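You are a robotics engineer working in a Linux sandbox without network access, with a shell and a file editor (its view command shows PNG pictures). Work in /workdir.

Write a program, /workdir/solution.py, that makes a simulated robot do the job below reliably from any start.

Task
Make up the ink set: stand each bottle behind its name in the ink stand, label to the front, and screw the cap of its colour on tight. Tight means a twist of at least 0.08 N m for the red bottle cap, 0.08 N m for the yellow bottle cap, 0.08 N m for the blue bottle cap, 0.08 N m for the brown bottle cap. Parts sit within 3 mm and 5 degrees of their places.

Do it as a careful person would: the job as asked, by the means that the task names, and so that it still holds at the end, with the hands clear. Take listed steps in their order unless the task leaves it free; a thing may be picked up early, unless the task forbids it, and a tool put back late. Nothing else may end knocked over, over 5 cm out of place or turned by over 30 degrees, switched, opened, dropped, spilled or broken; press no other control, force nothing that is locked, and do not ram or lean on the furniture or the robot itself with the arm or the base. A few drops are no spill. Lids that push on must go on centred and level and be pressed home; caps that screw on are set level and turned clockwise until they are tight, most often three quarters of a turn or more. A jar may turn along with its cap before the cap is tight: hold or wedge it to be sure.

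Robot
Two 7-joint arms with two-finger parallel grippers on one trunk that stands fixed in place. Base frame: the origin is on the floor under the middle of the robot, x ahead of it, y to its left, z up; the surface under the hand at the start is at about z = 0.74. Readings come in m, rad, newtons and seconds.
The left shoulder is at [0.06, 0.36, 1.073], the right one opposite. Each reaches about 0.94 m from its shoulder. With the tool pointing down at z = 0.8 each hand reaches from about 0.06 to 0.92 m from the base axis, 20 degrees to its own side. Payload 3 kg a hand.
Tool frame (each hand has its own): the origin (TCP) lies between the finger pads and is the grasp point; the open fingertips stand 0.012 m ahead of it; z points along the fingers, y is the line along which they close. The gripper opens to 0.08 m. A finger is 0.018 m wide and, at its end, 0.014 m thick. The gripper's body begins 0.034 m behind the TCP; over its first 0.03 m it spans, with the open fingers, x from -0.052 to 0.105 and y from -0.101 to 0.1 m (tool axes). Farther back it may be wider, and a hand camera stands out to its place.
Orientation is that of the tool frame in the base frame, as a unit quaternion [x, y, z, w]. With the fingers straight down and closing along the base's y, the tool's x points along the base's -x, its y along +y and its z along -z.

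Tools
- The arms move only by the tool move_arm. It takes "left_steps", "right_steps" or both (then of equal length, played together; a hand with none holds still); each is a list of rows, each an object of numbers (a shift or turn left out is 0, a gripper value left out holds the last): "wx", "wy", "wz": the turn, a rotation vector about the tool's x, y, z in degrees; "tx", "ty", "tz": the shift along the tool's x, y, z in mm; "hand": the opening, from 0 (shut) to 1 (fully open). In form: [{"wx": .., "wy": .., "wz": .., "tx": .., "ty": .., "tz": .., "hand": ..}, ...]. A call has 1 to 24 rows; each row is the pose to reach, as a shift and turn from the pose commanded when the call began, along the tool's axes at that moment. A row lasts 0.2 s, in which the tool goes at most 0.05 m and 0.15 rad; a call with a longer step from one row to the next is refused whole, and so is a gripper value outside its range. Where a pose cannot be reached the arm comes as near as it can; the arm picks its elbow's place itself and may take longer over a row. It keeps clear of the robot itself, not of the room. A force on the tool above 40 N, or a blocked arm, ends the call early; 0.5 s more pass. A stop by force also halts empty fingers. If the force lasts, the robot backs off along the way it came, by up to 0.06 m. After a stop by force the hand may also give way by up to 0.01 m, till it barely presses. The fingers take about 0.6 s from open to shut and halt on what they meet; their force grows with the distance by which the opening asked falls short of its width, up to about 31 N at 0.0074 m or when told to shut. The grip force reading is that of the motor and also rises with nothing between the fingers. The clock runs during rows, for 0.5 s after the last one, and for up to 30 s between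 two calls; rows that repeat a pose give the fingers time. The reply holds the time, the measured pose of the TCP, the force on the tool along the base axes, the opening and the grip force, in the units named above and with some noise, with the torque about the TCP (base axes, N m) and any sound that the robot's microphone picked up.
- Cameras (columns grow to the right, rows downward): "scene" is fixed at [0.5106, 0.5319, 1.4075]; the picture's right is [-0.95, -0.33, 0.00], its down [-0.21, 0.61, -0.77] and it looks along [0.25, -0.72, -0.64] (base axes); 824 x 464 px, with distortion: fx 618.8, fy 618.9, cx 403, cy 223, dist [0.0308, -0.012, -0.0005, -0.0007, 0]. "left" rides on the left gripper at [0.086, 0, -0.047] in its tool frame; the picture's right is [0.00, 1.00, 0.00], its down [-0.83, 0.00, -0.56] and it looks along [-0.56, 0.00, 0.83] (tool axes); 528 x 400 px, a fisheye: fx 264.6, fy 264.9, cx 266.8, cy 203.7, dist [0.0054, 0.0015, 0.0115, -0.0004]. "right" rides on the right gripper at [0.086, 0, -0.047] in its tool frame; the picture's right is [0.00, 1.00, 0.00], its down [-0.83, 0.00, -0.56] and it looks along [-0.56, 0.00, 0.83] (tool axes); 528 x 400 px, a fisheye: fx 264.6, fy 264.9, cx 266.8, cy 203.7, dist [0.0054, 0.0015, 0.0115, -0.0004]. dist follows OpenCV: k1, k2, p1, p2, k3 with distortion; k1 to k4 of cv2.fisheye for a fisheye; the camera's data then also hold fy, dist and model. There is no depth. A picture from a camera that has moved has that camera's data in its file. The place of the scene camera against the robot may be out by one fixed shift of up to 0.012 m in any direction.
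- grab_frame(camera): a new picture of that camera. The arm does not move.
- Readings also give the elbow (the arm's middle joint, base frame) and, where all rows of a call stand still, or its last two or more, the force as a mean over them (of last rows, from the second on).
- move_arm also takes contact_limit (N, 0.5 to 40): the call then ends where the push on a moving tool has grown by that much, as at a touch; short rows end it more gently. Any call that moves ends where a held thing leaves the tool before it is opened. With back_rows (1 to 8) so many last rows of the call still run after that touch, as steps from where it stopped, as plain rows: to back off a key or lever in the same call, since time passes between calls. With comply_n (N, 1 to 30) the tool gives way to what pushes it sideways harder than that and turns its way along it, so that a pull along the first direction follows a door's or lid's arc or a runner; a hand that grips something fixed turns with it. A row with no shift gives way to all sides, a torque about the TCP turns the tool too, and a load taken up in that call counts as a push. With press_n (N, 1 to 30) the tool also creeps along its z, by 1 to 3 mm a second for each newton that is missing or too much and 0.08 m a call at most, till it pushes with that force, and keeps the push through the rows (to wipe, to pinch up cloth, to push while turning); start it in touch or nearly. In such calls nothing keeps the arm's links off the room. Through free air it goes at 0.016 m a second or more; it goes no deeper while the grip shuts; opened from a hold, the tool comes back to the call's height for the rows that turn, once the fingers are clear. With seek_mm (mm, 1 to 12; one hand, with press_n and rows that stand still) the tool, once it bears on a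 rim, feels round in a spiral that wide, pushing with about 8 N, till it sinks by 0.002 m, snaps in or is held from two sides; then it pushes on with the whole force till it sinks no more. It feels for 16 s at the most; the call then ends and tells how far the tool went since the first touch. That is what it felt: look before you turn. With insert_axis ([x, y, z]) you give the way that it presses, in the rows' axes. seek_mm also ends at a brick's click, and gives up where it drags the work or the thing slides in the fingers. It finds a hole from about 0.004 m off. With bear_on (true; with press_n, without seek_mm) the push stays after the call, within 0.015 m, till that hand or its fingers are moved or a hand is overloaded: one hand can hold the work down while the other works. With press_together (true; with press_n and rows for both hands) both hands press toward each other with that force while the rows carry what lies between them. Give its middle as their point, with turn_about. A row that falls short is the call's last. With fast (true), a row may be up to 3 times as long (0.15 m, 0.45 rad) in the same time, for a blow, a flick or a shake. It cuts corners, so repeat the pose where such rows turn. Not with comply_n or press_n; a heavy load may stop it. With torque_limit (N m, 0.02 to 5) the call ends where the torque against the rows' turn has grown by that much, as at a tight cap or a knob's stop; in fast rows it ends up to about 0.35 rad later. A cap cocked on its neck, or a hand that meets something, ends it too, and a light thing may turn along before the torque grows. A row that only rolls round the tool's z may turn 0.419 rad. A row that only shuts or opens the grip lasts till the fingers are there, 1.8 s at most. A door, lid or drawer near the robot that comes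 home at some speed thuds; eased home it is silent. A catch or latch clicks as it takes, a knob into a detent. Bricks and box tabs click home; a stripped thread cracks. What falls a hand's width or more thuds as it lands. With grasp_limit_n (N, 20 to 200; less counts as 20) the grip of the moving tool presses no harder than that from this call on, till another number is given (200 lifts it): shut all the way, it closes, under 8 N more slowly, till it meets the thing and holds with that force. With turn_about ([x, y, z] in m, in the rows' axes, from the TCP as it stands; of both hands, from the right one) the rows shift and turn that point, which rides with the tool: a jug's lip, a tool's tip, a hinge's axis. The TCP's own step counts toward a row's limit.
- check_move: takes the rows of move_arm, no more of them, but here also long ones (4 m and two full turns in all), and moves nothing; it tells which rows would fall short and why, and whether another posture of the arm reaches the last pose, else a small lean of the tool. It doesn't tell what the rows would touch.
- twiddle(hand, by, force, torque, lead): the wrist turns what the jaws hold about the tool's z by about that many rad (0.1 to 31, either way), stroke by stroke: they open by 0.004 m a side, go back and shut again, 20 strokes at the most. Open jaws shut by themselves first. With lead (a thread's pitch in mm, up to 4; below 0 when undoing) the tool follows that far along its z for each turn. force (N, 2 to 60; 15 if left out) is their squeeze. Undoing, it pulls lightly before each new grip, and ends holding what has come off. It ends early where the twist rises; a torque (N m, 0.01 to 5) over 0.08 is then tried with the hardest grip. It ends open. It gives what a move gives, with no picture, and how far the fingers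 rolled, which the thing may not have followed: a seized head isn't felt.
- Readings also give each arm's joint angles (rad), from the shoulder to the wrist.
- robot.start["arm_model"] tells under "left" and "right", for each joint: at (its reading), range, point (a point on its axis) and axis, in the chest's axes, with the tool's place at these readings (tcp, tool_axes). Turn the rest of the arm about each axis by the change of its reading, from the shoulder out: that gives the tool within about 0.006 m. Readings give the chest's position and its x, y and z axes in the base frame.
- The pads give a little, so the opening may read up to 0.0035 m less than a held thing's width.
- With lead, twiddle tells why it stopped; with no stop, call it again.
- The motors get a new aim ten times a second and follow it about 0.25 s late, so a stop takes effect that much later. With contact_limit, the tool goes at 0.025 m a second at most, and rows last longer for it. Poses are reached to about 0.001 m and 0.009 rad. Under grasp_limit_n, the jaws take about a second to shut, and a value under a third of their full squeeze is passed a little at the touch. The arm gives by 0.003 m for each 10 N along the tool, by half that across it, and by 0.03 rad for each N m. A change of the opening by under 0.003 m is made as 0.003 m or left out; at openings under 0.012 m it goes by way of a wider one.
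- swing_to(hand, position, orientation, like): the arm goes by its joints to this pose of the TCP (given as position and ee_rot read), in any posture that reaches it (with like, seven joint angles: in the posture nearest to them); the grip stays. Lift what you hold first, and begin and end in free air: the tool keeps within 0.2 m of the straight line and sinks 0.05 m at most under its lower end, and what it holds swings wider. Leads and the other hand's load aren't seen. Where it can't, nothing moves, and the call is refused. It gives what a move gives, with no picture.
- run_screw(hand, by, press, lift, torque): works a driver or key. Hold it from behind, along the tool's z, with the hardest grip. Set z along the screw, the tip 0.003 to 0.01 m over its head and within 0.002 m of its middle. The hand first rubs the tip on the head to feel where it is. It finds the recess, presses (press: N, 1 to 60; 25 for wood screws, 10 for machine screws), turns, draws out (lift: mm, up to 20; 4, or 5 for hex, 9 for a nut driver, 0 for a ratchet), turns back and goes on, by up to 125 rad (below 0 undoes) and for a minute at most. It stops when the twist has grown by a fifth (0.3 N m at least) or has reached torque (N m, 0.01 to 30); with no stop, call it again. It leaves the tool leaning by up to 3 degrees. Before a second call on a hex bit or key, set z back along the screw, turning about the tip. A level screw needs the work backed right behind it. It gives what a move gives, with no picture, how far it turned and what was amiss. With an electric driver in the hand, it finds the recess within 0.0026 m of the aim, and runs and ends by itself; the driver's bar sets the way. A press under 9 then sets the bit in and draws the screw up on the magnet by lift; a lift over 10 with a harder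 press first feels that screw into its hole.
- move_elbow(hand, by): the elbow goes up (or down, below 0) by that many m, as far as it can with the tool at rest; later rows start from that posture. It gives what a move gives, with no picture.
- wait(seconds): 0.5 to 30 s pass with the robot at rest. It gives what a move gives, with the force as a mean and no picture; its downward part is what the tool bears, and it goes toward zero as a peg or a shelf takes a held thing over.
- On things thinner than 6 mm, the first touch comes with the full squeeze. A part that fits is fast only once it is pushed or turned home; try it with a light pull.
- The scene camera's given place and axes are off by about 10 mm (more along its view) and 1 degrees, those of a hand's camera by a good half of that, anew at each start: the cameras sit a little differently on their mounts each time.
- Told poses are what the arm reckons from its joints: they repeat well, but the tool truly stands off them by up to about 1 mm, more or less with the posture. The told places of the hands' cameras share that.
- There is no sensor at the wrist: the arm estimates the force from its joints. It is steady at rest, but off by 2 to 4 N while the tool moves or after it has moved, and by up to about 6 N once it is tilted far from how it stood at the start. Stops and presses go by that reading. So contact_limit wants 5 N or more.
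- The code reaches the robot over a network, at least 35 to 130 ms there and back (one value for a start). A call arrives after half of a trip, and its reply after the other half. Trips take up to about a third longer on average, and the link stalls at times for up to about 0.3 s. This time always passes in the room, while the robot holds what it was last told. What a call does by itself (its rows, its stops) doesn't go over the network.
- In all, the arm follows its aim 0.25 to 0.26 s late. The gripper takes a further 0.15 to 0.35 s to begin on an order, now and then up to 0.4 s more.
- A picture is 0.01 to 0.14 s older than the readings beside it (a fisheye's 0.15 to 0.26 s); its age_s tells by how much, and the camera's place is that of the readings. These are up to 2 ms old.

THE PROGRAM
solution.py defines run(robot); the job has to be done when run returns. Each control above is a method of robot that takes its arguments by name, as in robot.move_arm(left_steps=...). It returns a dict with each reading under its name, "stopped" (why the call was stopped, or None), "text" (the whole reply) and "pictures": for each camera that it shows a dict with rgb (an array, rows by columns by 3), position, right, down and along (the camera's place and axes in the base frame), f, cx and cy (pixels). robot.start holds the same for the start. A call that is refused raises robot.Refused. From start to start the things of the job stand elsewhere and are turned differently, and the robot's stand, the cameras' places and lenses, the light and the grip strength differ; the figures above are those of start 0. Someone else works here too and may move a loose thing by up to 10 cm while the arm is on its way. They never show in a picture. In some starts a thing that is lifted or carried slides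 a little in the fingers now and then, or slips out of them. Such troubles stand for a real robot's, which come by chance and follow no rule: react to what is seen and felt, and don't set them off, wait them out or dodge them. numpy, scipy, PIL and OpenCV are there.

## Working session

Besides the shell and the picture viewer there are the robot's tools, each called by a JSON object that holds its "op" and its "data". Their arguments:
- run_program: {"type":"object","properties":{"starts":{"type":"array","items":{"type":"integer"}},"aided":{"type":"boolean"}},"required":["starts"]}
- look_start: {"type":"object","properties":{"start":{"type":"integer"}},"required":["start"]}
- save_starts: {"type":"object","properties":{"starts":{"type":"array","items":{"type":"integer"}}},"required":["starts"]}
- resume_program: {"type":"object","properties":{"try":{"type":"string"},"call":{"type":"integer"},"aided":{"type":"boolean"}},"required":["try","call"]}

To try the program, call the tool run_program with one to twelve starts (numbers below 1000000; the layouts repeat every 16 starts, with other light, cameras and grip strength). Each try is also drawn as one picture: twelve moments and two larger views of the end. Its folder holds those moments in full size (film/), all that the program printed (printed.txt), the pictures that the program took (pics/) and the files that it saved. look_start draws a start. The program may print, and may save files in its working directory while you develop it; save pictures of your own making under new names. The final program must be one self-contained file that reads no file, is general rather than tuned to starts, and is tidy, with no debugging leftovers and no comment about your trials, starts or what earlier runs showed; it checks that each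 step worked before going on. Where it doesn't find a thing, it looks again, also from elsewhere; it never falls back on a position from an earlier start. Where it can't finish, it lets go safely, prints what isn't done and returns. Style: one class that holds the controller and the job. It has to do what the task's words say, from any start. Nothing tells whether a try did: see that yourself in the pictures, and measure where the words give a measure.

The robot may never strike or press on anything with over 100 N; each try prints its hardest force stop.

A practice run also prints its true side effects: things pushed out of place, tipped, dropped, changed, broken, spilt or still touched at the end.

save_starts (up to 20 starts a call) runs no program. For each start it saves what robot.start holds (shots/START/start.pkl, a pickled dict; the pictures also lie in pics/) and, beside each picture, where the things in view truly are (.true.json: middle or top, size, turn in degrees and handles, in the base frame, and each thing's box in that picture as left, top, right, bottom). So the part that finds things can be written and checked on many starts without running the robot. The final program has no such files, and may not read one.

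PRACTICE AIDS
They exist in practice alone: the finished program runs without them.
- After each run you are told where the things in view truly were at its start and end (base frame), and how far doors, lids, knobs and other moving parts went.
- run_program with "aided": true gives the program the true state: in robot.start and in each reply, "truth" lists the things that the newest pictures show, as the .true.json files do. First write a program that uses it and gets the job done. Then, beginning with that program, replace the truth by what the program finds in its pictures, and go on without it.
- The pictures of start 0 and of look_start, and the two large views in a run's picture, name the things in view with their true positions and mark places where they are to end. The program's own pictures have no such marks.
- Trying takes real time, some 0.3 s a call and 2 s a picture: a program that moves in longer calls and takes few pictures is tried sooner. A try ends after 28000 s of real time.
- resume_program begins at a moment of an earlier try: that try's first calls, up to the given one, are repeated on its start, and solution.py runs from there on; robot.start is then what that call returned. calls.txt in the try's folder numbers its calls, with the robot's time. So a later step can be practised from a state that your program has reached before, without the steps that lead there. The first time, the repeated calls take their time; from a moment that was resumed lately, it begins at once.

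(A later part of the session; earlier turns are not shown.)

```bash
cd /workdir && cat src/b_see.py
```

```text
    # ---------------------------------------------------------------- pictures

    def look(self, arm):
        picture = self.robot.grab_frame(camera=arm)["pictures"][arm]
        axes = np.array([picture["right"], picture["down"], picture["along"]]).T
        view = SimpleNamespace(
            arm=arm, rgb=picture["rgb"].astype(np.float32), place=np.array(picture["position"]),
            axes=Rotation.from_matrix(axes).as_matrix(), dist=picture["dist"],
            focal=np.array([picture["f"], picture["fy"]]),
            centre=np.array([picture["cx"], picture["cy"]]),
            hand=moved(self.hand_boxes(self.opening(arm))[:-1], *self.tool(arm)))
        if self.stand is not None:
            self.balance(view)
        return view

    def balance(self, view):
        """Give the view its tones: brightness and two colour differences against the bench."""
        spots = self.on_stand(lattice(np.arange(-0.21, 0.03, 0.01), np.arange(-0.28, 0.25, 0.01),
                                      BENCH)).reshape(-1, 3)
        spots = spots[self.visible(view, spots, self.obstacles())]
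        if len(spots) > 30:
            self.grey[view.arm] = np.median(self.sample(view.rgb, self.project(view, spots)), 0)
        smooth = cv2.GaussianBlur(view.rgb, (0, 0), 0.7)
        logs = np.log(smooth / self.grey.get(view.arm, 110) + 0.05)
        view.tones = np.dstack([logs.mean(-1), -np.diff(logs)]).astype(np.float32)

    def camera(self, view):
        """The camera's place and axes, corrected for the way it sits on its mount."""
        mount = self.mount[view.arm]
        return (view.place + view.axes @ mount[:3],
                view.axes @ Rotation.from_rotvec(mount[3:]).as_matrix())

    def project(self, view, points):
        eye, axes = self.camera(view)
        local = (points - eye) @ axes
        across = np.hypot(local[..., 0], local[..., 1]) + 1e-12
        angle = np.arctan2(across, local[..., 2])
        radius = angle * np.polyval([*view.dist[::-1], 1], np.minimum(angle, 1.3) ** 2)
        return local[..., :2] * (radius / across)[..., None] * view.focal + view.centre

    @staticmethod
    def sample(image, pixels):
        flat = pixels.astype(np.float32).reshape(-1, 2)
        padded = np.pad(flat, ((0, 1024 - len(flat) % 1024), (0, 0))).reshape(-1, 1024, 2)
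        values = cv2.remap(image, padded, None, cv2.INTER_LINEAR, borderMode=cv2.BORDER_REPLICATE)
        return values.reshape(-1, 3)[:len(flat)].reshape(*pixels.shape[:-1], 3)

    def tones(self, view, points):
        return self.sample(view.tones, self.project(view, points))

    def visible(self, view, points, screens=()):
        """Which points are in the picture and hidden by neither the hand nor the screens."""
        pixels = self.project(view, points)
        height, width = view.rgb.shape[:2]
        seen = ((pixels > 4) & (pixels < (width - 5, height - 5))).all(-1)
        seen &= np.linalg.norm((pixels - view.centre) / view.focal, axis=-1) < 1.04
        eye = self.camera(view)[0]
        rays = (points[seen] - eye).T
        free = np.ones(rays.shape[1], bool)
        for middle, *halves in (*view.hand, *screens):
            scale = halves / np.square(halves).sum(-1, keepdims=True)
            start, run = (scale @ (eye - middle))[:, None], scale @ rays + 1e-12
            enter = (-np.sign(run) - start) / run
            leave = ((np.sign(run) - start) / run).min(0)
            free &= (enter.max(0) > np.minimum(leave, 0.995)) | (leave < 0)
        seen[seen] = free
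        return seen

    def find_edges(self, view, edges, reach, channel):
        """Search across each model edge for the picture's; gives its pixel, normal and contrast.

        With a channel (weights of red, green and blue) the inside has to be the brighter side.
        Without one any change counts, above all one of hue, and the more so in the shade.
        """
        points, tangents, outward = np.swapaxes(edges, 0, 1)
        pixels = self.project(view, points)
        along = unit(self.project(view, points + 1e-4 * tangents) - pixels)
        normal = along[:, ::-1] * (1, -1)
        outside = self.project(view, points + 1e-4 * outward) - pixels
        normal *= np.sign((outside * normal).sum(-1, keepdims=True))
        steps = np.arange(-reach - 1.5, reach + 1.51, 0.5)
        lines = pixels[:, None] + steps[:, None] * normal[:, None]
        profile = sum(self.sample(view.rgb, lines + side * along[:, None]) for side in (-1, 0, 1))
        fall = (profile[:, :-4] + profile[:, 1:-3] - profile[:, 3:-1] - profile[:, 4:]) / 9
        if channel is None:
            shade = np.maximum(300 / (profile.mean((1, 2)) + 30), 1)
            fall = np.hypot(fall.mean(-1), 2.5 * fall.std(-1)) * shade[:, None]
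        else:
            fall = fall @ channel
        steps, before, here, after = steps[3:-3], fall[:, :-2], fall[:, 1:-1], fall[:, 2:]
        contrast = np.maximum(here, 0) * (here >= before) * (here > after)
        best = np.argmax(contrast * np.exp(-0.5 * (steps / reach) ** 2), 1)
        at = np.arange(len(edges)), best
        bend = np.minimum(before[at] - 2 * here[at] + after[at], -1e-6)
        offset = steps[best] + np.clip(0.25 * (before[at] - after[at]) / bend, -0.5, 0.5)
        return pixels + offset[:, None] * normal, normal, contrast[at]

    def fit(self, views, model, guess, spread, reaches, channel=None, screens=()):
        """Adjust a model's values, each within about its spread, till its edges meet the pictures'.

        Gives the values and, for each edge point in sight, whether it found its match.
        """
        spread = np.array(spread)
        change = np.zeros(len(spread) + 1)
        for reach in reaches:
            values = guess + change[:-1] * spread
            found = []
            for view in views:
                edges = model(values, view)
                seen = self.visible(view, edges[:, 0], screens)
                found.append((view, seen, *self.find_edges(view, edges[seen], reach, channel)))

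            def misses(values):
                return np.concatenate([
                    ((self.project(view, model(values, view)[seen, 0]) - pixels) * normal).sum(-1)
                    for view, seen, pixels, normal, _ in found])

            trust = np.clip((np.concatenate([entry[-1] for entry in found]) - 2) / 6, 0, 1)
            miss = misses(values)
            # The last unknown is the amount by which blur moves all edges outward.
            slopes = np.stack([(misses(values + nudge) - miss) * 100
                               for nudge in np.diag(spread / 100)] + [0.3 + 0 * miss], 1)
            miss = miss - slopes[:, :-1] @ change[:-1]
            for _ in range(5):
                weights = trust / (1 + ((miss + slopes @ change) / (0.22 * reach)) ** 2) ** 2
                normal_matrix = slopes.T @ (slopes * weights[:, None]) + np.eye(len(change))
                change = -np.linalg.solve(normal_matrix, slopes.T @ (weights * miss))
        matched = (abs(miss + slopes @ change) < 0.5 * reaches[-1]) & (trust > 0.25)
        return guess + change[:-1] * spread, matched

    # ---------------------------------------------------------------- the stand and the leaflet

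    def search_stand(self, view):
        """The best match of the stand's top, with its four pockets, in a picture."""
        x, y, _ = lattice(np.arange(-20, 21) * 0.002, np.arange(-60, 61) * 0.002, 0).T
        holes = ((abs(x) < POCKET_WIDTH / 2)
                 & (abs(abs(abs(y) - POCKET_PITCH) - POCKET_PITCH / 2) < POCKET_WIDTH / 2))
        top = ((abs(x) < 0.03) & (abs(y) < 0.111) & ~holes).T
        template = cv2.GaussianBlur(top.astype(np.float32), (0, 0), 1)
        area = lattice(np.arange(-0.32, 0.32, 0.002), np.arange(-0.5, 0.5, 0.002), STAND_TOP)
        matches = []
        for yaw in range(-24, 25, 4):
            points = area @ turn_z(yaw).T + (0.75, 0, 0)
            rgb = self.sample(view.rgb, self.project(view, points))
            wood = np.minimum(rgb[..., 0], rgb[..., 0] - rgb[..., 2] + 90)
            scores = cv2.matchTemplate(wood, template, cv2.TM_CCOEFF_NORMED)
            row, column = np.unravel_index(scores.argmax(), scores.shape)
            matches.append((scores[row, column], np.append(points[row + 20, column + 60], yaw)))
        return max(matches, key=lambda match: match[0])

    def fit_mount(self, views, pads):
        """Fit how a camera sits on its mount to the stand and to the pads in its pictures.

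        The pads ride with the camera. The stand may seem shifted from one view to the next,
        as the arm's own error differs with its posture. Tells whether the fit is sound.
        """
        stands = [SimpleNamespace(**vars(view), shift=10 + 3 * index)
                  for index, view in enumerate(views)]
        fingers = [SimpleNamespace(**{**vars(view), "hand": (), "shift": None, "edges": edges})
                   for view, edges in zip(views, pads)]

        def model(values, view):
            self.mount[view.arm] = values[4:10]
            if view.shift is None:
                return view.edges
            return placed(STAND_EDGES, values[:3] + values[view.shift:][:3], turn_z(values[3]))

        spread = np.array([0.008, 0.008, 0.0001, 2] + [0.005] * 3 + [0.012] * 3
                          + [0.0007, 0.0007, 0.0003] * len(views))
        values = np.append(self.stand, np.zeros(len(spread) - 4))
        channel = (0.6, 0.3, 0.1)
        rigid = np.append(spread[:10], spread[10:] / 100)
        fits = [self.fit(stands, model, values + np.pad(shift, (0, len(values) - 2)), rigid,
                         (20, 16, 12, 8, 6), channel)
                for shift in ((0, 0), (0.01, 0), (-0.01, 0), (0, 0.01), (0, -0.01))]
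        values, _ = max(fits, key=lambda fit: fit[1].sum())
        values, matched = self.fit(stands + fingers * 3, model, values, spread,
                                   (12, 10, 8, 6, 5, 4, 3, 3), channel)
        self.mount[views[0].arm] = values[4:10]
        sound = (matched.sum() > 600 and matched.mean() > 0.7
                 and matched[-sum(map(len, pads)):].mean() > 0.5)
        if sound:
            self.stand = np.array([*values[:2], STAND_TOP, values[3]])
        return sound

    def refit_stand(self, view):
        """Measure the stand anew from where the hand is, which cancels the arm's own error.

        Gives how much higher than its true height the stand seems from here.
        """
        stand, matched = self.fit(
            [view], lambda values, _: placed(STAND_EDGES, values[:3], turn_z(values[3])),
            self.stand, (0.0012, 0.0012, 0.001, 0.5), (6, 4, 3, 2, 2), (0.7, 0.3, 0),
            self.screens())
        if matched.sum() < 30 or matched.mean() < 0.6:
            return 0
        self.stand = np.array([*stand[:2], STAND_TOP, stand[3]])
        return stand[2] - STAND_TOP

    def screens(self, without=()):
        """What may hide something else, the load of the hand included."""
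        boxes = self.obstacles(without, spare=0.001)
        if self.held and not any(self.held.thing is thing for thing in without):
            load = moved(self.thing_boxes(self.held.thing, 0.002), *self.load_frame())
            boxes = np.vstack([boxes, load])
        return boxes

    def read_tags(self, views):
        """Tell from the coloured name tags which pocket is meant for which ink."""
        slots = (1.5, 0.5, -0.5, -1.5)
        tones = []
        for slot in slots:
            tag = self.on_stand(lattice(-0.024, slot * POCKET_PITCH + np.linspace(-0.01, 0.01, 7),
                                        STAND_TOP))
            tones.append(np.median(np.vstack([self.tones(view, tag[self.visible(view, tag)])
                                              for view in views]), 0))
        order = min(permutations(COLOURS), key=lambda order: sum(
            self.mismatch(tone, "cap", colour) for tone, colour in zip(tones, order)))
        self.slots = dict(zip(order, slots))

    def locate_leaflet(self, views):
        """Find the foot of the white leaflet that leans back behind the stand."""
        area = lattice(np.arange(0, 0.2, 0.003), np.arange(-0.45, 0.45, 0.003), BENCH)
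        template = np.zeros((12, 160), np.float32)
        template[:, 10:-10] = -1
        template[6:] = -0.5
        template[6:, 10:-10] = 1
        matches = []
        for yaw in range(-20, 21, 2):
            points = self.on_stand(area @ turn_z(yaw).T)
            white = np.zeros(area.shape[:2], np.float32)
            for view in views:
                tones = self.tones(view, points)
                plain = np.hypot(tones[..., 1], tones[..., 2]) < 0.2
                white += (np.clip(tones[..., 0] - 0.2, -0.2, 0.2) * plain
                          * self.visible(view, points))
            scores = cv2.matchTemplate(white, template, cv2.TM_CCORR)
            row, column = np.unravel_index(scores.argmax(), scores.shape)
            matches.append((scores[row, column], points[row + 5, column + 80], yaw))
        _, foot, yaw = max(matches, key=lambda match: match[0])
        self.leaflet = moved([box((-0.004, -0.23, 0), (0.03, 0.23, 0.31))], foot,
                             tipped(self.stand[3] + yaw, 25))

    # ---------------------------------------------------------------- bottles and caps

    @staticmethod
    def mismatch(tones, kind, colour):
        """How far tones are from that of an ink or a cap, in units of its usual variation."""
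        usual = np.array(TONES[kind][colour])
        variation = (0.25, 0.06, 0.07) + abs(usual) * (0, 0.15, 0.15)
        return np.linalg.norm((tones - usual) / variation, axis=-1)

    def colour_at(self, view, kind, foot, screens):
        """The colour of the ink or the cap that would stand here, or None if it is none."""
        across = np.linspace(-0.009, 0.009, 6)
        heights = (0.008, 0.042) if kind == "bottle" else (0.002, 0.014)
        inside = foot + lattice(across, across, np.linspace(*heights, 6))
        tones = self.tones(view, inside[self.visible(view, inside, screens)])
        if len(tones) < 120:
            return None
        if kind == "bottle":
            # Glass mirrors the room, so only the deepest tones are the ink's own.
            depth = np.argsort(tones[:, 0] - 0.6 * np.hypot(tones[:, 1], tones[:, 2]))
            tones = tones[depth[:len(tones) // 3]]
        misses = [self.mismatch(tones.mean(0), kind, colour) for colour in COLOURS]
        return COLOURS[np.argmin(misses)] if min(misses) < 3 else None

    def fit_thing(self, views, kind, foot, axes, spread, search, screens, label=False, azimuth=0):
        """Fit a cap, or a bottle's stopper or label, by shifting and turning it about its grip.

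        The spread is that of three shifts and three turns in axes turned by the azimuth, and
        `search` is how far off the thing may be.
        """
        frame, pivot = turn_z(azimuth), GRIPS[kind].tips + 0.008
        scale = views[0].focal[0] / np.linalg.norm(foot + pivot * axes[:, 2] - views[0].place)
        reaches = np.maximum(np.geomspace(search, 0.001, 5) * scale, (3, 3, 2, 2, 2))

        def posed(values):
            turned = Rotation.from_rotvec(frame @ values[3:], degrees=True).as_matrix() @ axes
            return foot + frame @ values[:3] + pivot * (axes - turned)[:, 2], turned

        def model(values, view):
            place, turned = posed(values)
            eye = (self.camera(view)[0] - place) @ turned
            return placed(LABEL_EDGES if label else silhouette(kind, eye), place, turned)

        values, matched = self.fit(views, model, np.zeros(6), np.add(spread, 1e-7), reaches,
                                   (0.3, 0.35, 0.35) if kind == "bottle" else None, screens)
        place, turned = posed(values)
        return SimpleNamespace(foot=place, axes=turned, count=matched.sum(),
                               share=matched.sum() / max(len(matched), 1),
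                               heading=bearing(turned[:, 0]) if kind == "bottle" else None)

    def measure(self, view, thing, foot, axes, spread):
        """Measure a thing that the hand is at, starting from a guess; None if it isn't there.

        The hand shades a bottle's stopper, so a bottle is measured by its label. With the label
        turned away, only the colour of its ink is checked.
        """
        screens = self.screens(without=[thing, self.things["bottle", thing.colour]])
        bottle = thing.kind == "bottle"
        if bottle and unit((foot - self.camera(view)[0])[:2]) @ axes[:2, 0] < 0.6:
            guess = SimpleNamespace(foot=foot, axes=axes, heading=thing.heading, count=0, share=1)
            return guess if self.colour_at(view, "bottle", foot, screens) == thing.colour else None
        fit = self.fit_thing([view], thing.kind, foot, axes, spread, 0.003, screens, bottle,
                             self.pose[view.arm][3])
        return fit if fit.count >= 12 and fit.share >= 0.5 else None

    def measure_best(self, view, thing, feet, axes, spread):
        """The best of the measurements that start from these guesses, or None."""
        fits = [self.measure(view, thing, foot, axes, spread) for foot in feet]
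        return max(filter(None, fits), key=lambda fit: fit.count, default=None)

    def measure_near(self, view, thing, foot, axes, spread, rises=0):
        """Measure a thing from a guess and, unless that fits well, from others around it."""
        fit = self.measure(view, thing, foot, axes, spread)
        if fit and fit.share > 0.65:
            return fit
        shifts = lattice((0, -0.003, 0.003), 0, rises).reshape(-1, 3)
        feet = foot + shifts @ turn_z(self.pose[view.arm][3]).T
        return self.measure_best(view, thing, feet, axes, spread)

    def label_heading(self, view, foot, screens):
        """The heading of a bottle whose label shows (0: the label faces -x), or None."""
        across = np.linspace(-0.012, 0.012, 9)
        paper = lattice(-0.018, across, np.linspace(0.031, 0.043, 5))
        ink = lattice(-0.016, across, np.linspace(0.012, 0.026, 5))
        headings = bearing(foot - self.camera(view)[0]) + np.arange(-60, 61, 3)
        points = np.array([[paper, ink] @ turn_z(heading).T for heading in headings]) + foot
        tones = self.tones(view, points)
        light = np.clip(tones[..., 0] - np.hypot(tones[..., 1], tones[..., 2]) / 2, -0.6, 0.1)
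        scores = -np.diff(light.mean((2, 3)))[:, 0]
        scores *= self.visible(view, points, screens).mean((1, 2, 3)) > 0.85
        if scores.max() < 0.3:
            return None
        fit = self.fit_thing([view], "bottle", foot, turn_z(headings[scores.argmax()]),
                             (0.0005, 0.0005, 0, 0, 0, 8), 0.002, screens, label=True)
        return fit.heading if fit.count > 24 and fit.share > 0.65 else None

    def in_sight(self, view, kind, feet, screens):
        """Whether things at these places would show near enough and steeply enough to judge."""
        top = feet + (0, 0, CYLINDERS[kind][2])
        rays = self.camera(view)[0] - top
        distance = np.linalg.norm(rays, axis=-1)
        rim = top[..., None, :] + lattice((-0.008, 0.008), (-0.008, 0.008), 0).reshape(-1, 3)
        return ((distance < 0.4) & (rays[..., 2] > 0.4 * distance)
                & self.visible(view, rim, screens).all(-1))

    def candidates(self, view, thing, screens):
        """The places on the free bench where a thing may be, the likeliest first."""
        radius, low, high = CYLINDERS[thing.kind]
        feet = self.on_stand(lattice(np.arange(-0.27, 0.15, 0.002), np.arange(-0.42, 0.44, 0.002),
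                                     BENCH))
        tones = np.array([self.tones(view, feet + (0, 0, height)) for height in (low, high)])
        if thing.kind == "bottle":
            values = np.clip((tones[..., 0] - [[[0.0]], [[0.2]]]) / 0.25, 0, 1)
            values *= np.hypot(tones[..., 1], tones[..., 2]) < 0.2
        else:
            usual = np.array(TONES["cap"][thing.colour])[1:]
            along = tones[..., 1:] @ unit(usual)
            aside = abs(tones[..., 1:] @ (unit(usual)[::-1] * (1, -1)))
            values = np.clip(1.5 * (along - aside) / np.linalg.norm(usual), 0, 1)
        radii = np.hypot(*np.mgrid[-12:13, -12:13]) * 0.002
        disc, ring = radii <= radius, abs(radii - radius - 0.004) <= 0.003
        scores = cv2.filter2D(values.min(0), -1, disc / disc.sum() - ring / ring.sum())
        peaks = (scores > 0.2) & (scores == cv2.dilate(scores, np.ones((9, 9))))
        feet = feet[peaks][np.argsort(-scores[peaks])]
        free = (abs(self.off_stand(feet)[:, :2]) > (0.04, 0.148)).any(-1)
        for other in self.things.values():
            if other.foot is not None and other.stage != "held":
                free &= np.linalg.norm(feet - other.foot, axis=1) > 0.024
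        return feet[free & self.in_sight(view, thing.kind, feet, screens)][:12]

    def recognise(self, view, thing, foot, screens, share):
        """The exact place of a thing if it stands at about this one, else None."""
        if self.colour_at(view, thing.kind, foot, screens) != thing.colour:
            return None
        fit = self.fit_thing([view], thing.kind, foot, np.eye(3), (0.003, 0.003, 0, 0, 0, 0),
                             0.004, screens)
        return fit.foot if fit.count >= 14 and fit.share >= share else None

    def note(self, view):
        """Bring the places of the loose things up to date with a picture."""
        eye = self.camera(view)[0]
        loose = [thing for thing in self.things.values() if thing.stage == "loose"]
        for thing in loose:
            if thing.foot is None:
                continue
            screens = self.screens(without=[thing])
            distance = np.linalg.norm(thing.foot - eye)
            if not self.in_sight(view, thing.kind, thing.foot, screens):
                continue
            foot = self.recognise(view, thing, thing.foot, screens, 0.45)
            body = thing.foot + lattice((-0.014, 0.014), (-0.014, 0.014), 0.008)
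            if foot is not None:
                self.record(view, thing, foot, screens)
            elif distance < 0.28 and self.visible(view, body, screens).all():
                thing.foot = thing.heading = None
        for thing in loose:
            if thing.foot is not None:
                continue
            screens = self.screens()
            for candidate in self.candidates(view, thing, screens):
                foot = self.recognise(view, thing, candidate, screens, 0.6)
                if foot is not None:
                    thing.seen_from = np.inf
                    self.record(view, thing, foot, screens)
                    break

    def record(self, view, thing, foot, screens):
        """Take over a sighting unless an earlier one was much nearer."""
        distance = np.linalg.norm(foot - self.camera(view)[0])
        near = distance < max(thing.seen_from, 0.2)
        if near:
            thing.foot, thing.seen_from = foot, distance
        if thing.kind == "bottle" and distance < 0.33 and (near or thing.heading is None):
            heading = self.label_heading(view, foot, screens)
            thing.heading = thing.heading if heading is None else heading

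    def find_stoppers(self, views, near, screens):
        """The spots near a place that look most like a white knob from all sides."""
        around = np.arange(-0.13, 0.13, 0.003)
        space = lattice(around, around, np.arange(0.006, 0.105, 0.003)) + (*near[:2], BENCH)
        white = np.zeros(space.shape[:3])
        for view in views:
            light, *hue = np.moveaxis(self.tones(view, space), -1, 0)
            white += (light > 0.1) & (np.hypot(*hue) < 0.2) & self.visible(view, space, screens)
        knobs = gaussian_filter(white, 1.5) - gaussian_filter(white, 4)
        peaks = knobs == maximum_filter(knobs, 5)
        return space[peaks][np.argsort(-knobs[peaks])[:10]]

    def locate_fallen(self, views, bottle):
        """The foot and axes of a fallen bottle, told by its stopper and its ink, or None."""
        screens, finds = self.screens(), []
        body = lattice(*[(-0.013, 0, 0.013)] * 2, np.linspace(0.006, 0.049, 6)).reshape(-1, 3)

        def inkiness(feet, axes):
            points = feet[..., None, :] + body @ np.swapaxes(axes, -1, -2)
            misses = [self.mismatch(self.tones(view, points), "bottle", bottle.colour)
                      for view in views]
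            return np.exp(-np.square(misses) / 9).mean((0, -1)) * (points[..., 2].min(-1) > BENCH)

        for stopper in self.find_stoppers(views, bottle.fell_at, screens):
            for tilt in range(0, 111, 15):
                axes = tipped(np.arange(0, 360, 5), tilt)
                feet = stopper - axes[..., 2] * (SHOULDER_HEIGHT + BOTTLE_HEIGHT) / 2
                best = inkiness(feet, axes).argmax()
                fit = self.fit_thing(views, "bottle", feet[best], axes[best],
                                     (0.003, 0.003, 0.003, 8, 8, 8), 0.004, screens)
                finds.append((fit.share ** 2 * inkiness(fit.foot, fit.axes), fit.foot, fit.axes))
        score, *lie = max(finds, key=lambda find: find[0])
        return lie if score > 0.08 else None
```

```bash
cd /workdir && cat src/c_move.py
```

```text
    # ---------------------------------------------------------------- moving

    def tool(self, arm):
        """The measured place and axes of a hand."""
        return (np.array(self.state[f"{arm}_position"]),
                Rotation.from_quat(self.state[f"{arm}_ee_rot"]).as_matrix())

    def opening(self, arm):
        return self.state[f"{arm}_opening"]

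    def load_frame(self):
        """The foot and axes of the held thing in the base frame."""
        place, axes = self.tool(self.held.arm)
        return place + axes @ self.held.foot, axes @ self.held.axes

    def move(self, arm, *goals, step=0.035, rest=2, **limits):
        """Move straight through the goals; tells whether the last was reached without a stop."""
        path = between([self.pose[arm], *goals], step, 8)
        path = np.vstack([path, *[path[-1]] * rest])
        for part in np.array_split(path, (len(path) + 19) // 20):
            place, axes = self.aim[arm]
            shifts = (part[:, :3] - place) @ axes * 1000
            turns = Rotation.from_matrix(axes.T @ orientation(part)).as_rotvec(degrees=True)
            rows = [dict(zip(("tx", "ty", "tz", "wx", "wy", "wz"), row))
                    for row in np.hstack([shifts, turns]).tolist()]
            self.state = self.robot.move_arm(**{f"{arm}_steps": rows}, **limits)
            if not self.follow(arm, part):
                return False
        if rest:
            self.trim(arm)
        return True

    def follow(self, arm, path):
        """Work out where on its path a call has left the hand; tells whether it ran in full."""
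        stopped = self.state["stopped"]
        poses = between([self.pose[arm], *path], 0.0002, 0.2) if stopped else path[-1:]
        place, axes = self.tool(arm)
        turned = Rotation.from_matrix(axes.T @ orientation(poses)).magnitude()
        errors = np.linalg.norm(poses[:, :3] - place, axis=1) + 0.05 * turned
        pose = poses[errors.argmin()]
        if stopped or errors.min() > 0.005:
            self.pose[arm], self.aim[arm] = np.append(place, pose[3:]), (place, axes)
            return False
        self.pose[arm], self.aim[arm] = pose, (pose[:3], orientation(pose))
        return True

    def shortfall(self, arm, axes_wanted):
        """The turn from the wanted axes to those of the hand, as a rotation vector."""
        return Rotation.from_matrix(self.tool(arm)[1] @ axes_wanted.T).as_rotvec(degrees=True)

    def trim(self, arm):
        """Have the next move make up for most of what a hand at rest in free air is off its aim."""
        place, axes = self.aim[arm]
        turn = Rotation.from_rotvec(0.6 * self.shortfall(arm, axes), degrees=True).as_matrix()
        self.aim[arm] = (place + 0.6 * (self.tool(arm)[0] - place), turn @ axes)

    def settle(self, arm, pose):
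        """Go to a nearby pose in free air as exactly as the arm can."""
        for _ in range(3):
            self.move(arm, pose, step=0.01)
            if (np.linalg.norm((self.tool(arm)[0] - pose[:3])[:2]) < 0.0005
                    and np.linalg.norm(self.shortfall(arm, orientation(pose))) < 0.5):
                break

    def grip(self, arm, opening, force=200):
        self.state = self.robot.move_arm(**{f"{arm}_steps": [{"hand": opening / 0.08}]},
                                         grasp_limit_n=force)

    def holds(self, arm, thing):
        return abs(self.opening(arm) - GRIPS[thing.kind].width) < 0.003

    @staticmethod
    def reachable(arm, poses, spare):
        """Which poses the arm can take up within its length and the range of its wrist."""
        axes = orientation(poses)
        fingers, ahead = axes[:, :, 2], -axes[:, :, 0]
        reach = poses[:, :3] - SHOULDERS[arm]
        outward = unit(reach - fingers * (reach * fingers).sum(1, keepdims=True))
        wrist = reach - 0.207 * fingers - 0.088 * outward
        span = np.linalg.norm(wrist, axis=1)
        forearm = np.arccos(np.clip((span ** 2 + 0.0476) / (0.7856 * span), -1, 1))
        bend = np.degrees(np.arctan2((wrist * outward).sum(1), (wrist * fingers).sum(1)) - forearm)
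        twist = np.degrees(np.arctan2((np.cross(ahead, outward) * fingers).sum(1),
                                      (ahead * outward).sum(1)))
        rough = poses[:, 3] - poses[:, 5] - bearing(reach)
        twist = ARMS[arm] * (rough + wrap(twist - rough))
        return ((span < 0.7175 - 0.0045 * spare) & (bend > -18 + 3 * spare)
                & (abs(twist + 45) < 159 - 6 * spare))

    def possible(self, arm, poses, boxes, obstacles, spare=0, clearance=CLEARANCE):
        """Which poses are in reach and keep boxes that ride with the hand clear of obstacles."""
        fine = self.reachable(arm, poses, spare)
        if fine.any():
            chosen = poses[fine]
            sets = moved(boxes, chosen[:, :3], orientation(chosen))
            fine[fine] = separation(sets, obstacles) > clearance
        return fine

    def bare(self, points, half, without=()):
        """Under which points the bench is bare for this far to each side."""
        room = moved([box((-half, -half, 0.003), (half, half, 0.03))],
                     points * (1, 1, 0) + (0, 0, BENCH), np.eye(3))
        return separation(room, self.obstacles(without)) > 0

    def overhang(self, poses):
        """For how many centimetres a way through these poses leads over other things."""
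        return np.sum(~self.bare(between(poses, 0.01, np.inf)[:, :3], 0.028))

    def route(self, arm, goal):
        """The lowest clear way to a pose (up, across and down), or None.

        A load is kept over the bare bench as far as it can be.
        """
        boxes, obstacles = self.hand_boxes(self.opening(arm)), self.obstacles(spare=0.005)
        if self.held:
            feet = self.held.foot - np.outer((0, SAG - CLEARANCE), self.held.axes[:, 2])
            load = moved(self.thing_boxes(self.held.thing), feet, self.held.axes)
            boxes = np.vstack([boxes, *load])
        start = self.pose[arm]
        lowest = max(start[2], goal[2])
        if not self.held or any(thing.foot is None for thing in self.things.values()
                                if thing.kind == "bottle" and thing.stage == "loose"):
            lowest = 0.865 + 0.03 * bool(self.held)
        detours = lattice(*[np.linspace(-0.12, 0.12, 7)] * 2, 0).reshape(-1, 3)
        detours = np.pad(detours[np.argsort(np.linalg.norm(detours, axis=1))], ((0, 0), (0, 3)))
        for height in lowest + np.array([0, 0.02, 0.045, 0.07, 0.12]):
            up, over = (raised(end, max(height - end[2], 0)) for end in (start, goal))
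            if not self.possible(arm, np.array([up, over]), boxes, obstacles).all():
                continue
            middles = (up + over) / 2 + detours
            middles = middles[self.possible(arm, middles, boxes, obstacles)]
            if self.held:
                middles = sorted(middles, key=lambda middle: self.overhang([up, middle, over]))
            for middle in middles:
                path = between([up, middle, over], 0.012, 5)
                if self.possible(arm, path, boxes, obstacles).all():
                    return up, middle, over, goal
        return None

    def travel(self, arm, goal):
        """Bring a hand to a pose by a clear way, the other one parked; tells whether it did."""
        if not all(self.park(other) for other in ARMS if other != arm):
            return False
        way = self.route(arm, goal)
        return way is not None and self.move(arm, *way, step=0.02 if self.held else 0.035)

    def park(self, arm):
        """Take a hand up and aside; tells whether it is there."""
        rest = np.array([0.5, 0.48 * ARMS[arm], 1.05, 0, 0, 0])
        for _ in range(3):
            if np.linalg.norm(self.pose[arm] - rest) < 0.02:
                return True
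            way = self.route(arm, rest) if self.stand is not None else None
            self.move(arm, *way or (raised(self.pose[arm], 0.08), rest))
        return False

    # ---------------------------------------------------------------- planning

    @staticmethod
    def grip_poses(kind, foot, angles):
        """Poses with these angles in which the fingers hold a thing that stands on `foot`."""
        lean = np.radians(angles[:, 1])
        poses = np.hstack([np.tile(foot, (len(angles), 1)), angles])
        poses[:, 2] += GRIPS[kind].tips + 0.012 * np.cos(lean) + 0.009 * np.sin(lean)
        return poses

    def around_home(self, thing):
        """The obstacles for a hand at a thing in its place, where its own bottle is none."""
        return self.obstacles(without=[thing, self.things["bottle", thing.colour]], spare=0)

    def usable(self, arm, poses, opening, obstacles, clearance=CLEARANCE):
        """Those of the poses to which an open hand can come down, upright or leant outward."""
        off = abs(poses[:, 3] - bearing(poses[:, :3] - SHOULDERS[arm]))
        poses = poses[off < np.where(poses[:, 4], 65, 200)]
        fine = self.possible(arm, poses, self.hand_boxes(opening), obstacles, 1, clearance)
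        return poses[fine & self.reachable(arm, raised(poses, 0.06), 0.5)]

    def grips_at(self, arm, thing, foot, heading, at_home, clearance=CLEARANCE):
        """All the poses in which an arm can grip a thing, were it to stand here."""
        opening = STROKE_OPENING if at_home else GRIPS[thing.kind].opening
        obstacles = self.around_home(thing) if at_home else self.obstacles(without=[thing])
        rolls = (0,) if thing.kind == "bottle" else (0, 180 * ARMS[arm])
        angles = lattice(heading + np.arange(-400, 401, 10), LEANS, rolls).reshape(-1, 3)
        return self.usable(arm, self.grip_poses(thing.kind, foot, angles), opening, obstacles,
                           clearance)

    def station(self, thing, foot, heading, fixed=False):
        """A place where a thing is picked up or put down, with each arm's grips there."""
        return SimpleNamespace(foot=foot, heading=heading, fixed=fixed, grips={
            arm: self.grips_at(arm, thing, foot, heading, fixed) for arm in ARMS})

    def best_transfer(self, thing, source, target):
        """The most upright way for one hand to take a thing between two stations, or None."""
        least_lean = max(np.vstack(list(end.grips.values()))[:, 4].min(initial=90)
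                         for end in (source, target))
        plans = []
        for arm in ARMS:
            picks, puts = np.broadcast_arrays(source.grips[arm][:, None], target.grips[arm])
            fine = (picks[..., 4:] == puts[..., 4:]).all(-1) & (picks[..., 4] < least_lean + 18)
            costs = picks[..., 4] + abs(picks[..., 5]) / 8
            for poses in (picks, puts):
                costs += abs(poses[..., 3] - bearing(poses[..., :3] - SHOULDERS[arm])) / 15
                costs += 40 * np.maximum(-ARMS[arm] * poses[..., 1], 0)
            if thing.kind == "bottle":
                # The label has to face the camera for the bottle to be measured in the hand.
                aside = wrap(picks[..., 3] - source.heading)
                fine &= abs(wrap(puts[..., 3] - target.heading - aside)) < 1
                fine &= (abs(aside) < 35) | (not target.fixed)
                costs += np.minimum(abs(aside), 90) / 6 + 10 * (abs(aside) > 35)
            if fine.any():
                best = costs[fine].argmin()
                plans.append(SimpleNamespace(
                    thing=thing, arm=arm, cost=costs[fine][best], source=source, target=target,
                    pick=picks[fine][best], put=puts[fine][best]))
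        return min(plans, key=lambda plan: plan.cost, default=None)

    def free_spots(self, thing):
        """Places in front of the stand where there is room to put a thing down."""
        spots = self.on_stand(lattice(np.arange(-0.18, -0.06, 0.02), np.arange(-0.22, 0.23, 0.02),
                                      BENCH)).reshape(-1, 3)
        return spots[self.bare(spots, 0.045, without=[thing])]

    def home(self, thing):
        height = POCKET_FLOOR if thing.kind == "bottle" else CAP_RESTING
        return self.station(thing, self.pocket(thing.colour, height), self.stand[3], fixed=True)

    def plan_by_spot(self, thing, source, target):
        """Plan to put a thing down where a new grip, or the other hand, can take it on."""
        spots = self.free_spots(thing)
        lengths = sum(np.linalg.norm(spots - end.foot, axis=1) for end in (source, target))
        plans = []
        for spot in spots[np.argsort(lengths)]:
            stop = self.station(thing, spot, target.heading)
            first = self.best_transfer(thing, source, stop)
            second = self.best_transfer(thing, stop, target)
            if first and second:
                first.cost += second.cost
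                plans.append(first)
            if len(plans) == 10:
                break
        return min(plans, key=lambda plan: plan.cost, default=None)

    def plan_aside(self, thing, source):
        """Plan to put a thing down far from the middle of the stand, out of the way."""
        spots = self.free_spots(thing)
        for spot in spots[np.argsort(-abs(self.off_stand(spots)[:, 1]))]:
            plan = self.best_transfer(thing, source, self.station(thing, spot, self.stand[3]))
            if plan:
                return plan
        return None

    def plan(self, things):
        """The next transfer for one of the things: home if it can be, else by way of the bench."""
        things = sorted(things, key=lambda thing: (thing.tries, abs(self.off_stand(thing.foot)[1])))
        options = [(thing, self.station(thing, thing.foot, thing.heading or 0), self.home(thing))
                   for thing in things]
        for planner in (self.best_transfer, self.plan_by_spot):
            for thing, source, target in options:
                if all(any(map(len, end.grips.values())) for end in (source, target)):
                    plan = planner(thing, source, target)
                    if plan:
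                        return plan
        return self.plan_aside(*options[0][:2]) if len(options) > 1 else None

    def grips_along(self, arm, lie, distance):
        """The poses that grip a bottle this far from its foot, and its axis in the tool's frame.

        A lie is the bottle's foot and axes.
        """
        foot, axis = lie[0], lie[1][:, 2]
        angles = lattice(bearing(axis) + np.arange(-450, 451, 15), np.arange(0, 46, 5),
                         (0, 180 * ARMS[arm])).reshape(-1, 3)
        poses = np.hstack([np.tile(foot + distance * axis, (len(angles), 1)), angles])
        across = abs(orientation(poses)[..., 1] @ axis) < 0.15
        poses = self.usable(arm, poses[across], WIDE_OPENING, self.obstacles())
        return poses, axis @ orientation(poses)

    def plan_turn(self, source, target, distance):
        """The way for one hand to take a bottle from one lie to about another, or None."""
        for arm in sorted(ARMS, key=lambda arm: np.linalg.norm(source[0] - SHOULDERS[arm])):
            picks, held = self.grips_along(arm, source, distance)
            puts, wanted = self.grips_along(arm, target, distance)
            errors = np.degrees(np.linalg.norm(held[:, None] - wanted, axis=-1))
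            if (errors < 12).any():
                costs = errors + (picks[:, None, 4] + puts[:, 4]) / 8 + 90 * (errors >= 12)
                pick, put = np.unravel_index(costs.argmin(), costs.shape)
                return SimpleNamespace(arm=arm, lie=source, pick=picks[pick], put=puts[put])
        return None

    def plan_righting(self, bottle, lie):
        """Plan to stand a toppled bottle up or, failing that, to lay it so that this can be done.

        A hand that is leant by 45 degrees stands up a bottle that lies with its neck toward the
        robot, by half a roll.
        """
        spots = self.free_spots(bottle)
        spots = spots[np.argsort(np.linalg.norm(spots - lie[0], axis=1))][::2]
        for spot in spots[:10]:
            plan = self.plan_turn(lie, (spot, np.eye(3)), BY_NECK)
            if plan:
                return plan
        for spot, azimuth in product(spots, (0, -30, 30)):
            flat = spot + turn_z(azimuth) @ (0.035, 0, 0.018), tipped(azimuth, -90)
            if self.plan_turn(flat, (spot, np.eye(3)), BY_NECK):
                for distance in BY_BODY:
                    plan = self.plan_turn(lie, flat, distance)
                    if plan:
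                        return plan
        return None

    def plan_strokes(self, cap):
        """The arm, and the first and last pose, of a wide and upright stroke that turns a cap.

        The fingers pass closer to the neighbouring caps only where that widens a short stroke.
        """
        foot = self.pocket(cap.colour, CAP_HOME + 0.0025)
        strokes = []
        for arm, (clearance, penalty) in product(ARMS, ((CLEARANCE, 0), (0.001, 60))):
            poses = self.grips_at(arm, cap, foot, 0, True, clearance)
            known = {tuple(pose[3:]) for pose in poses}
            for start in poses:
                sweep = 0
                while sweep < 120 and (start[3] - sweep - 10, *start[4:]) in known:
                    sweep += 10
                off = abs(start[3] - sweep / 2 - bearing(foot - SHOULDERS[arm]))
                if sweep:
                    cost = 1500 / sweep + start[4] + abs(start[5]) / 8 + off / 10 + penalty
                    end = start - (0, 0, THREAD_PITCH * sweep / 360, sweep, 0, 0)
                    strokes.append((cost, arm, start, end))
        if not strokes:
            raise RuntimeError(f"no room to turn the {cap.colour} cap")
        return min(strokes, key=lambda stroke: stroke[0])[1:]
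```

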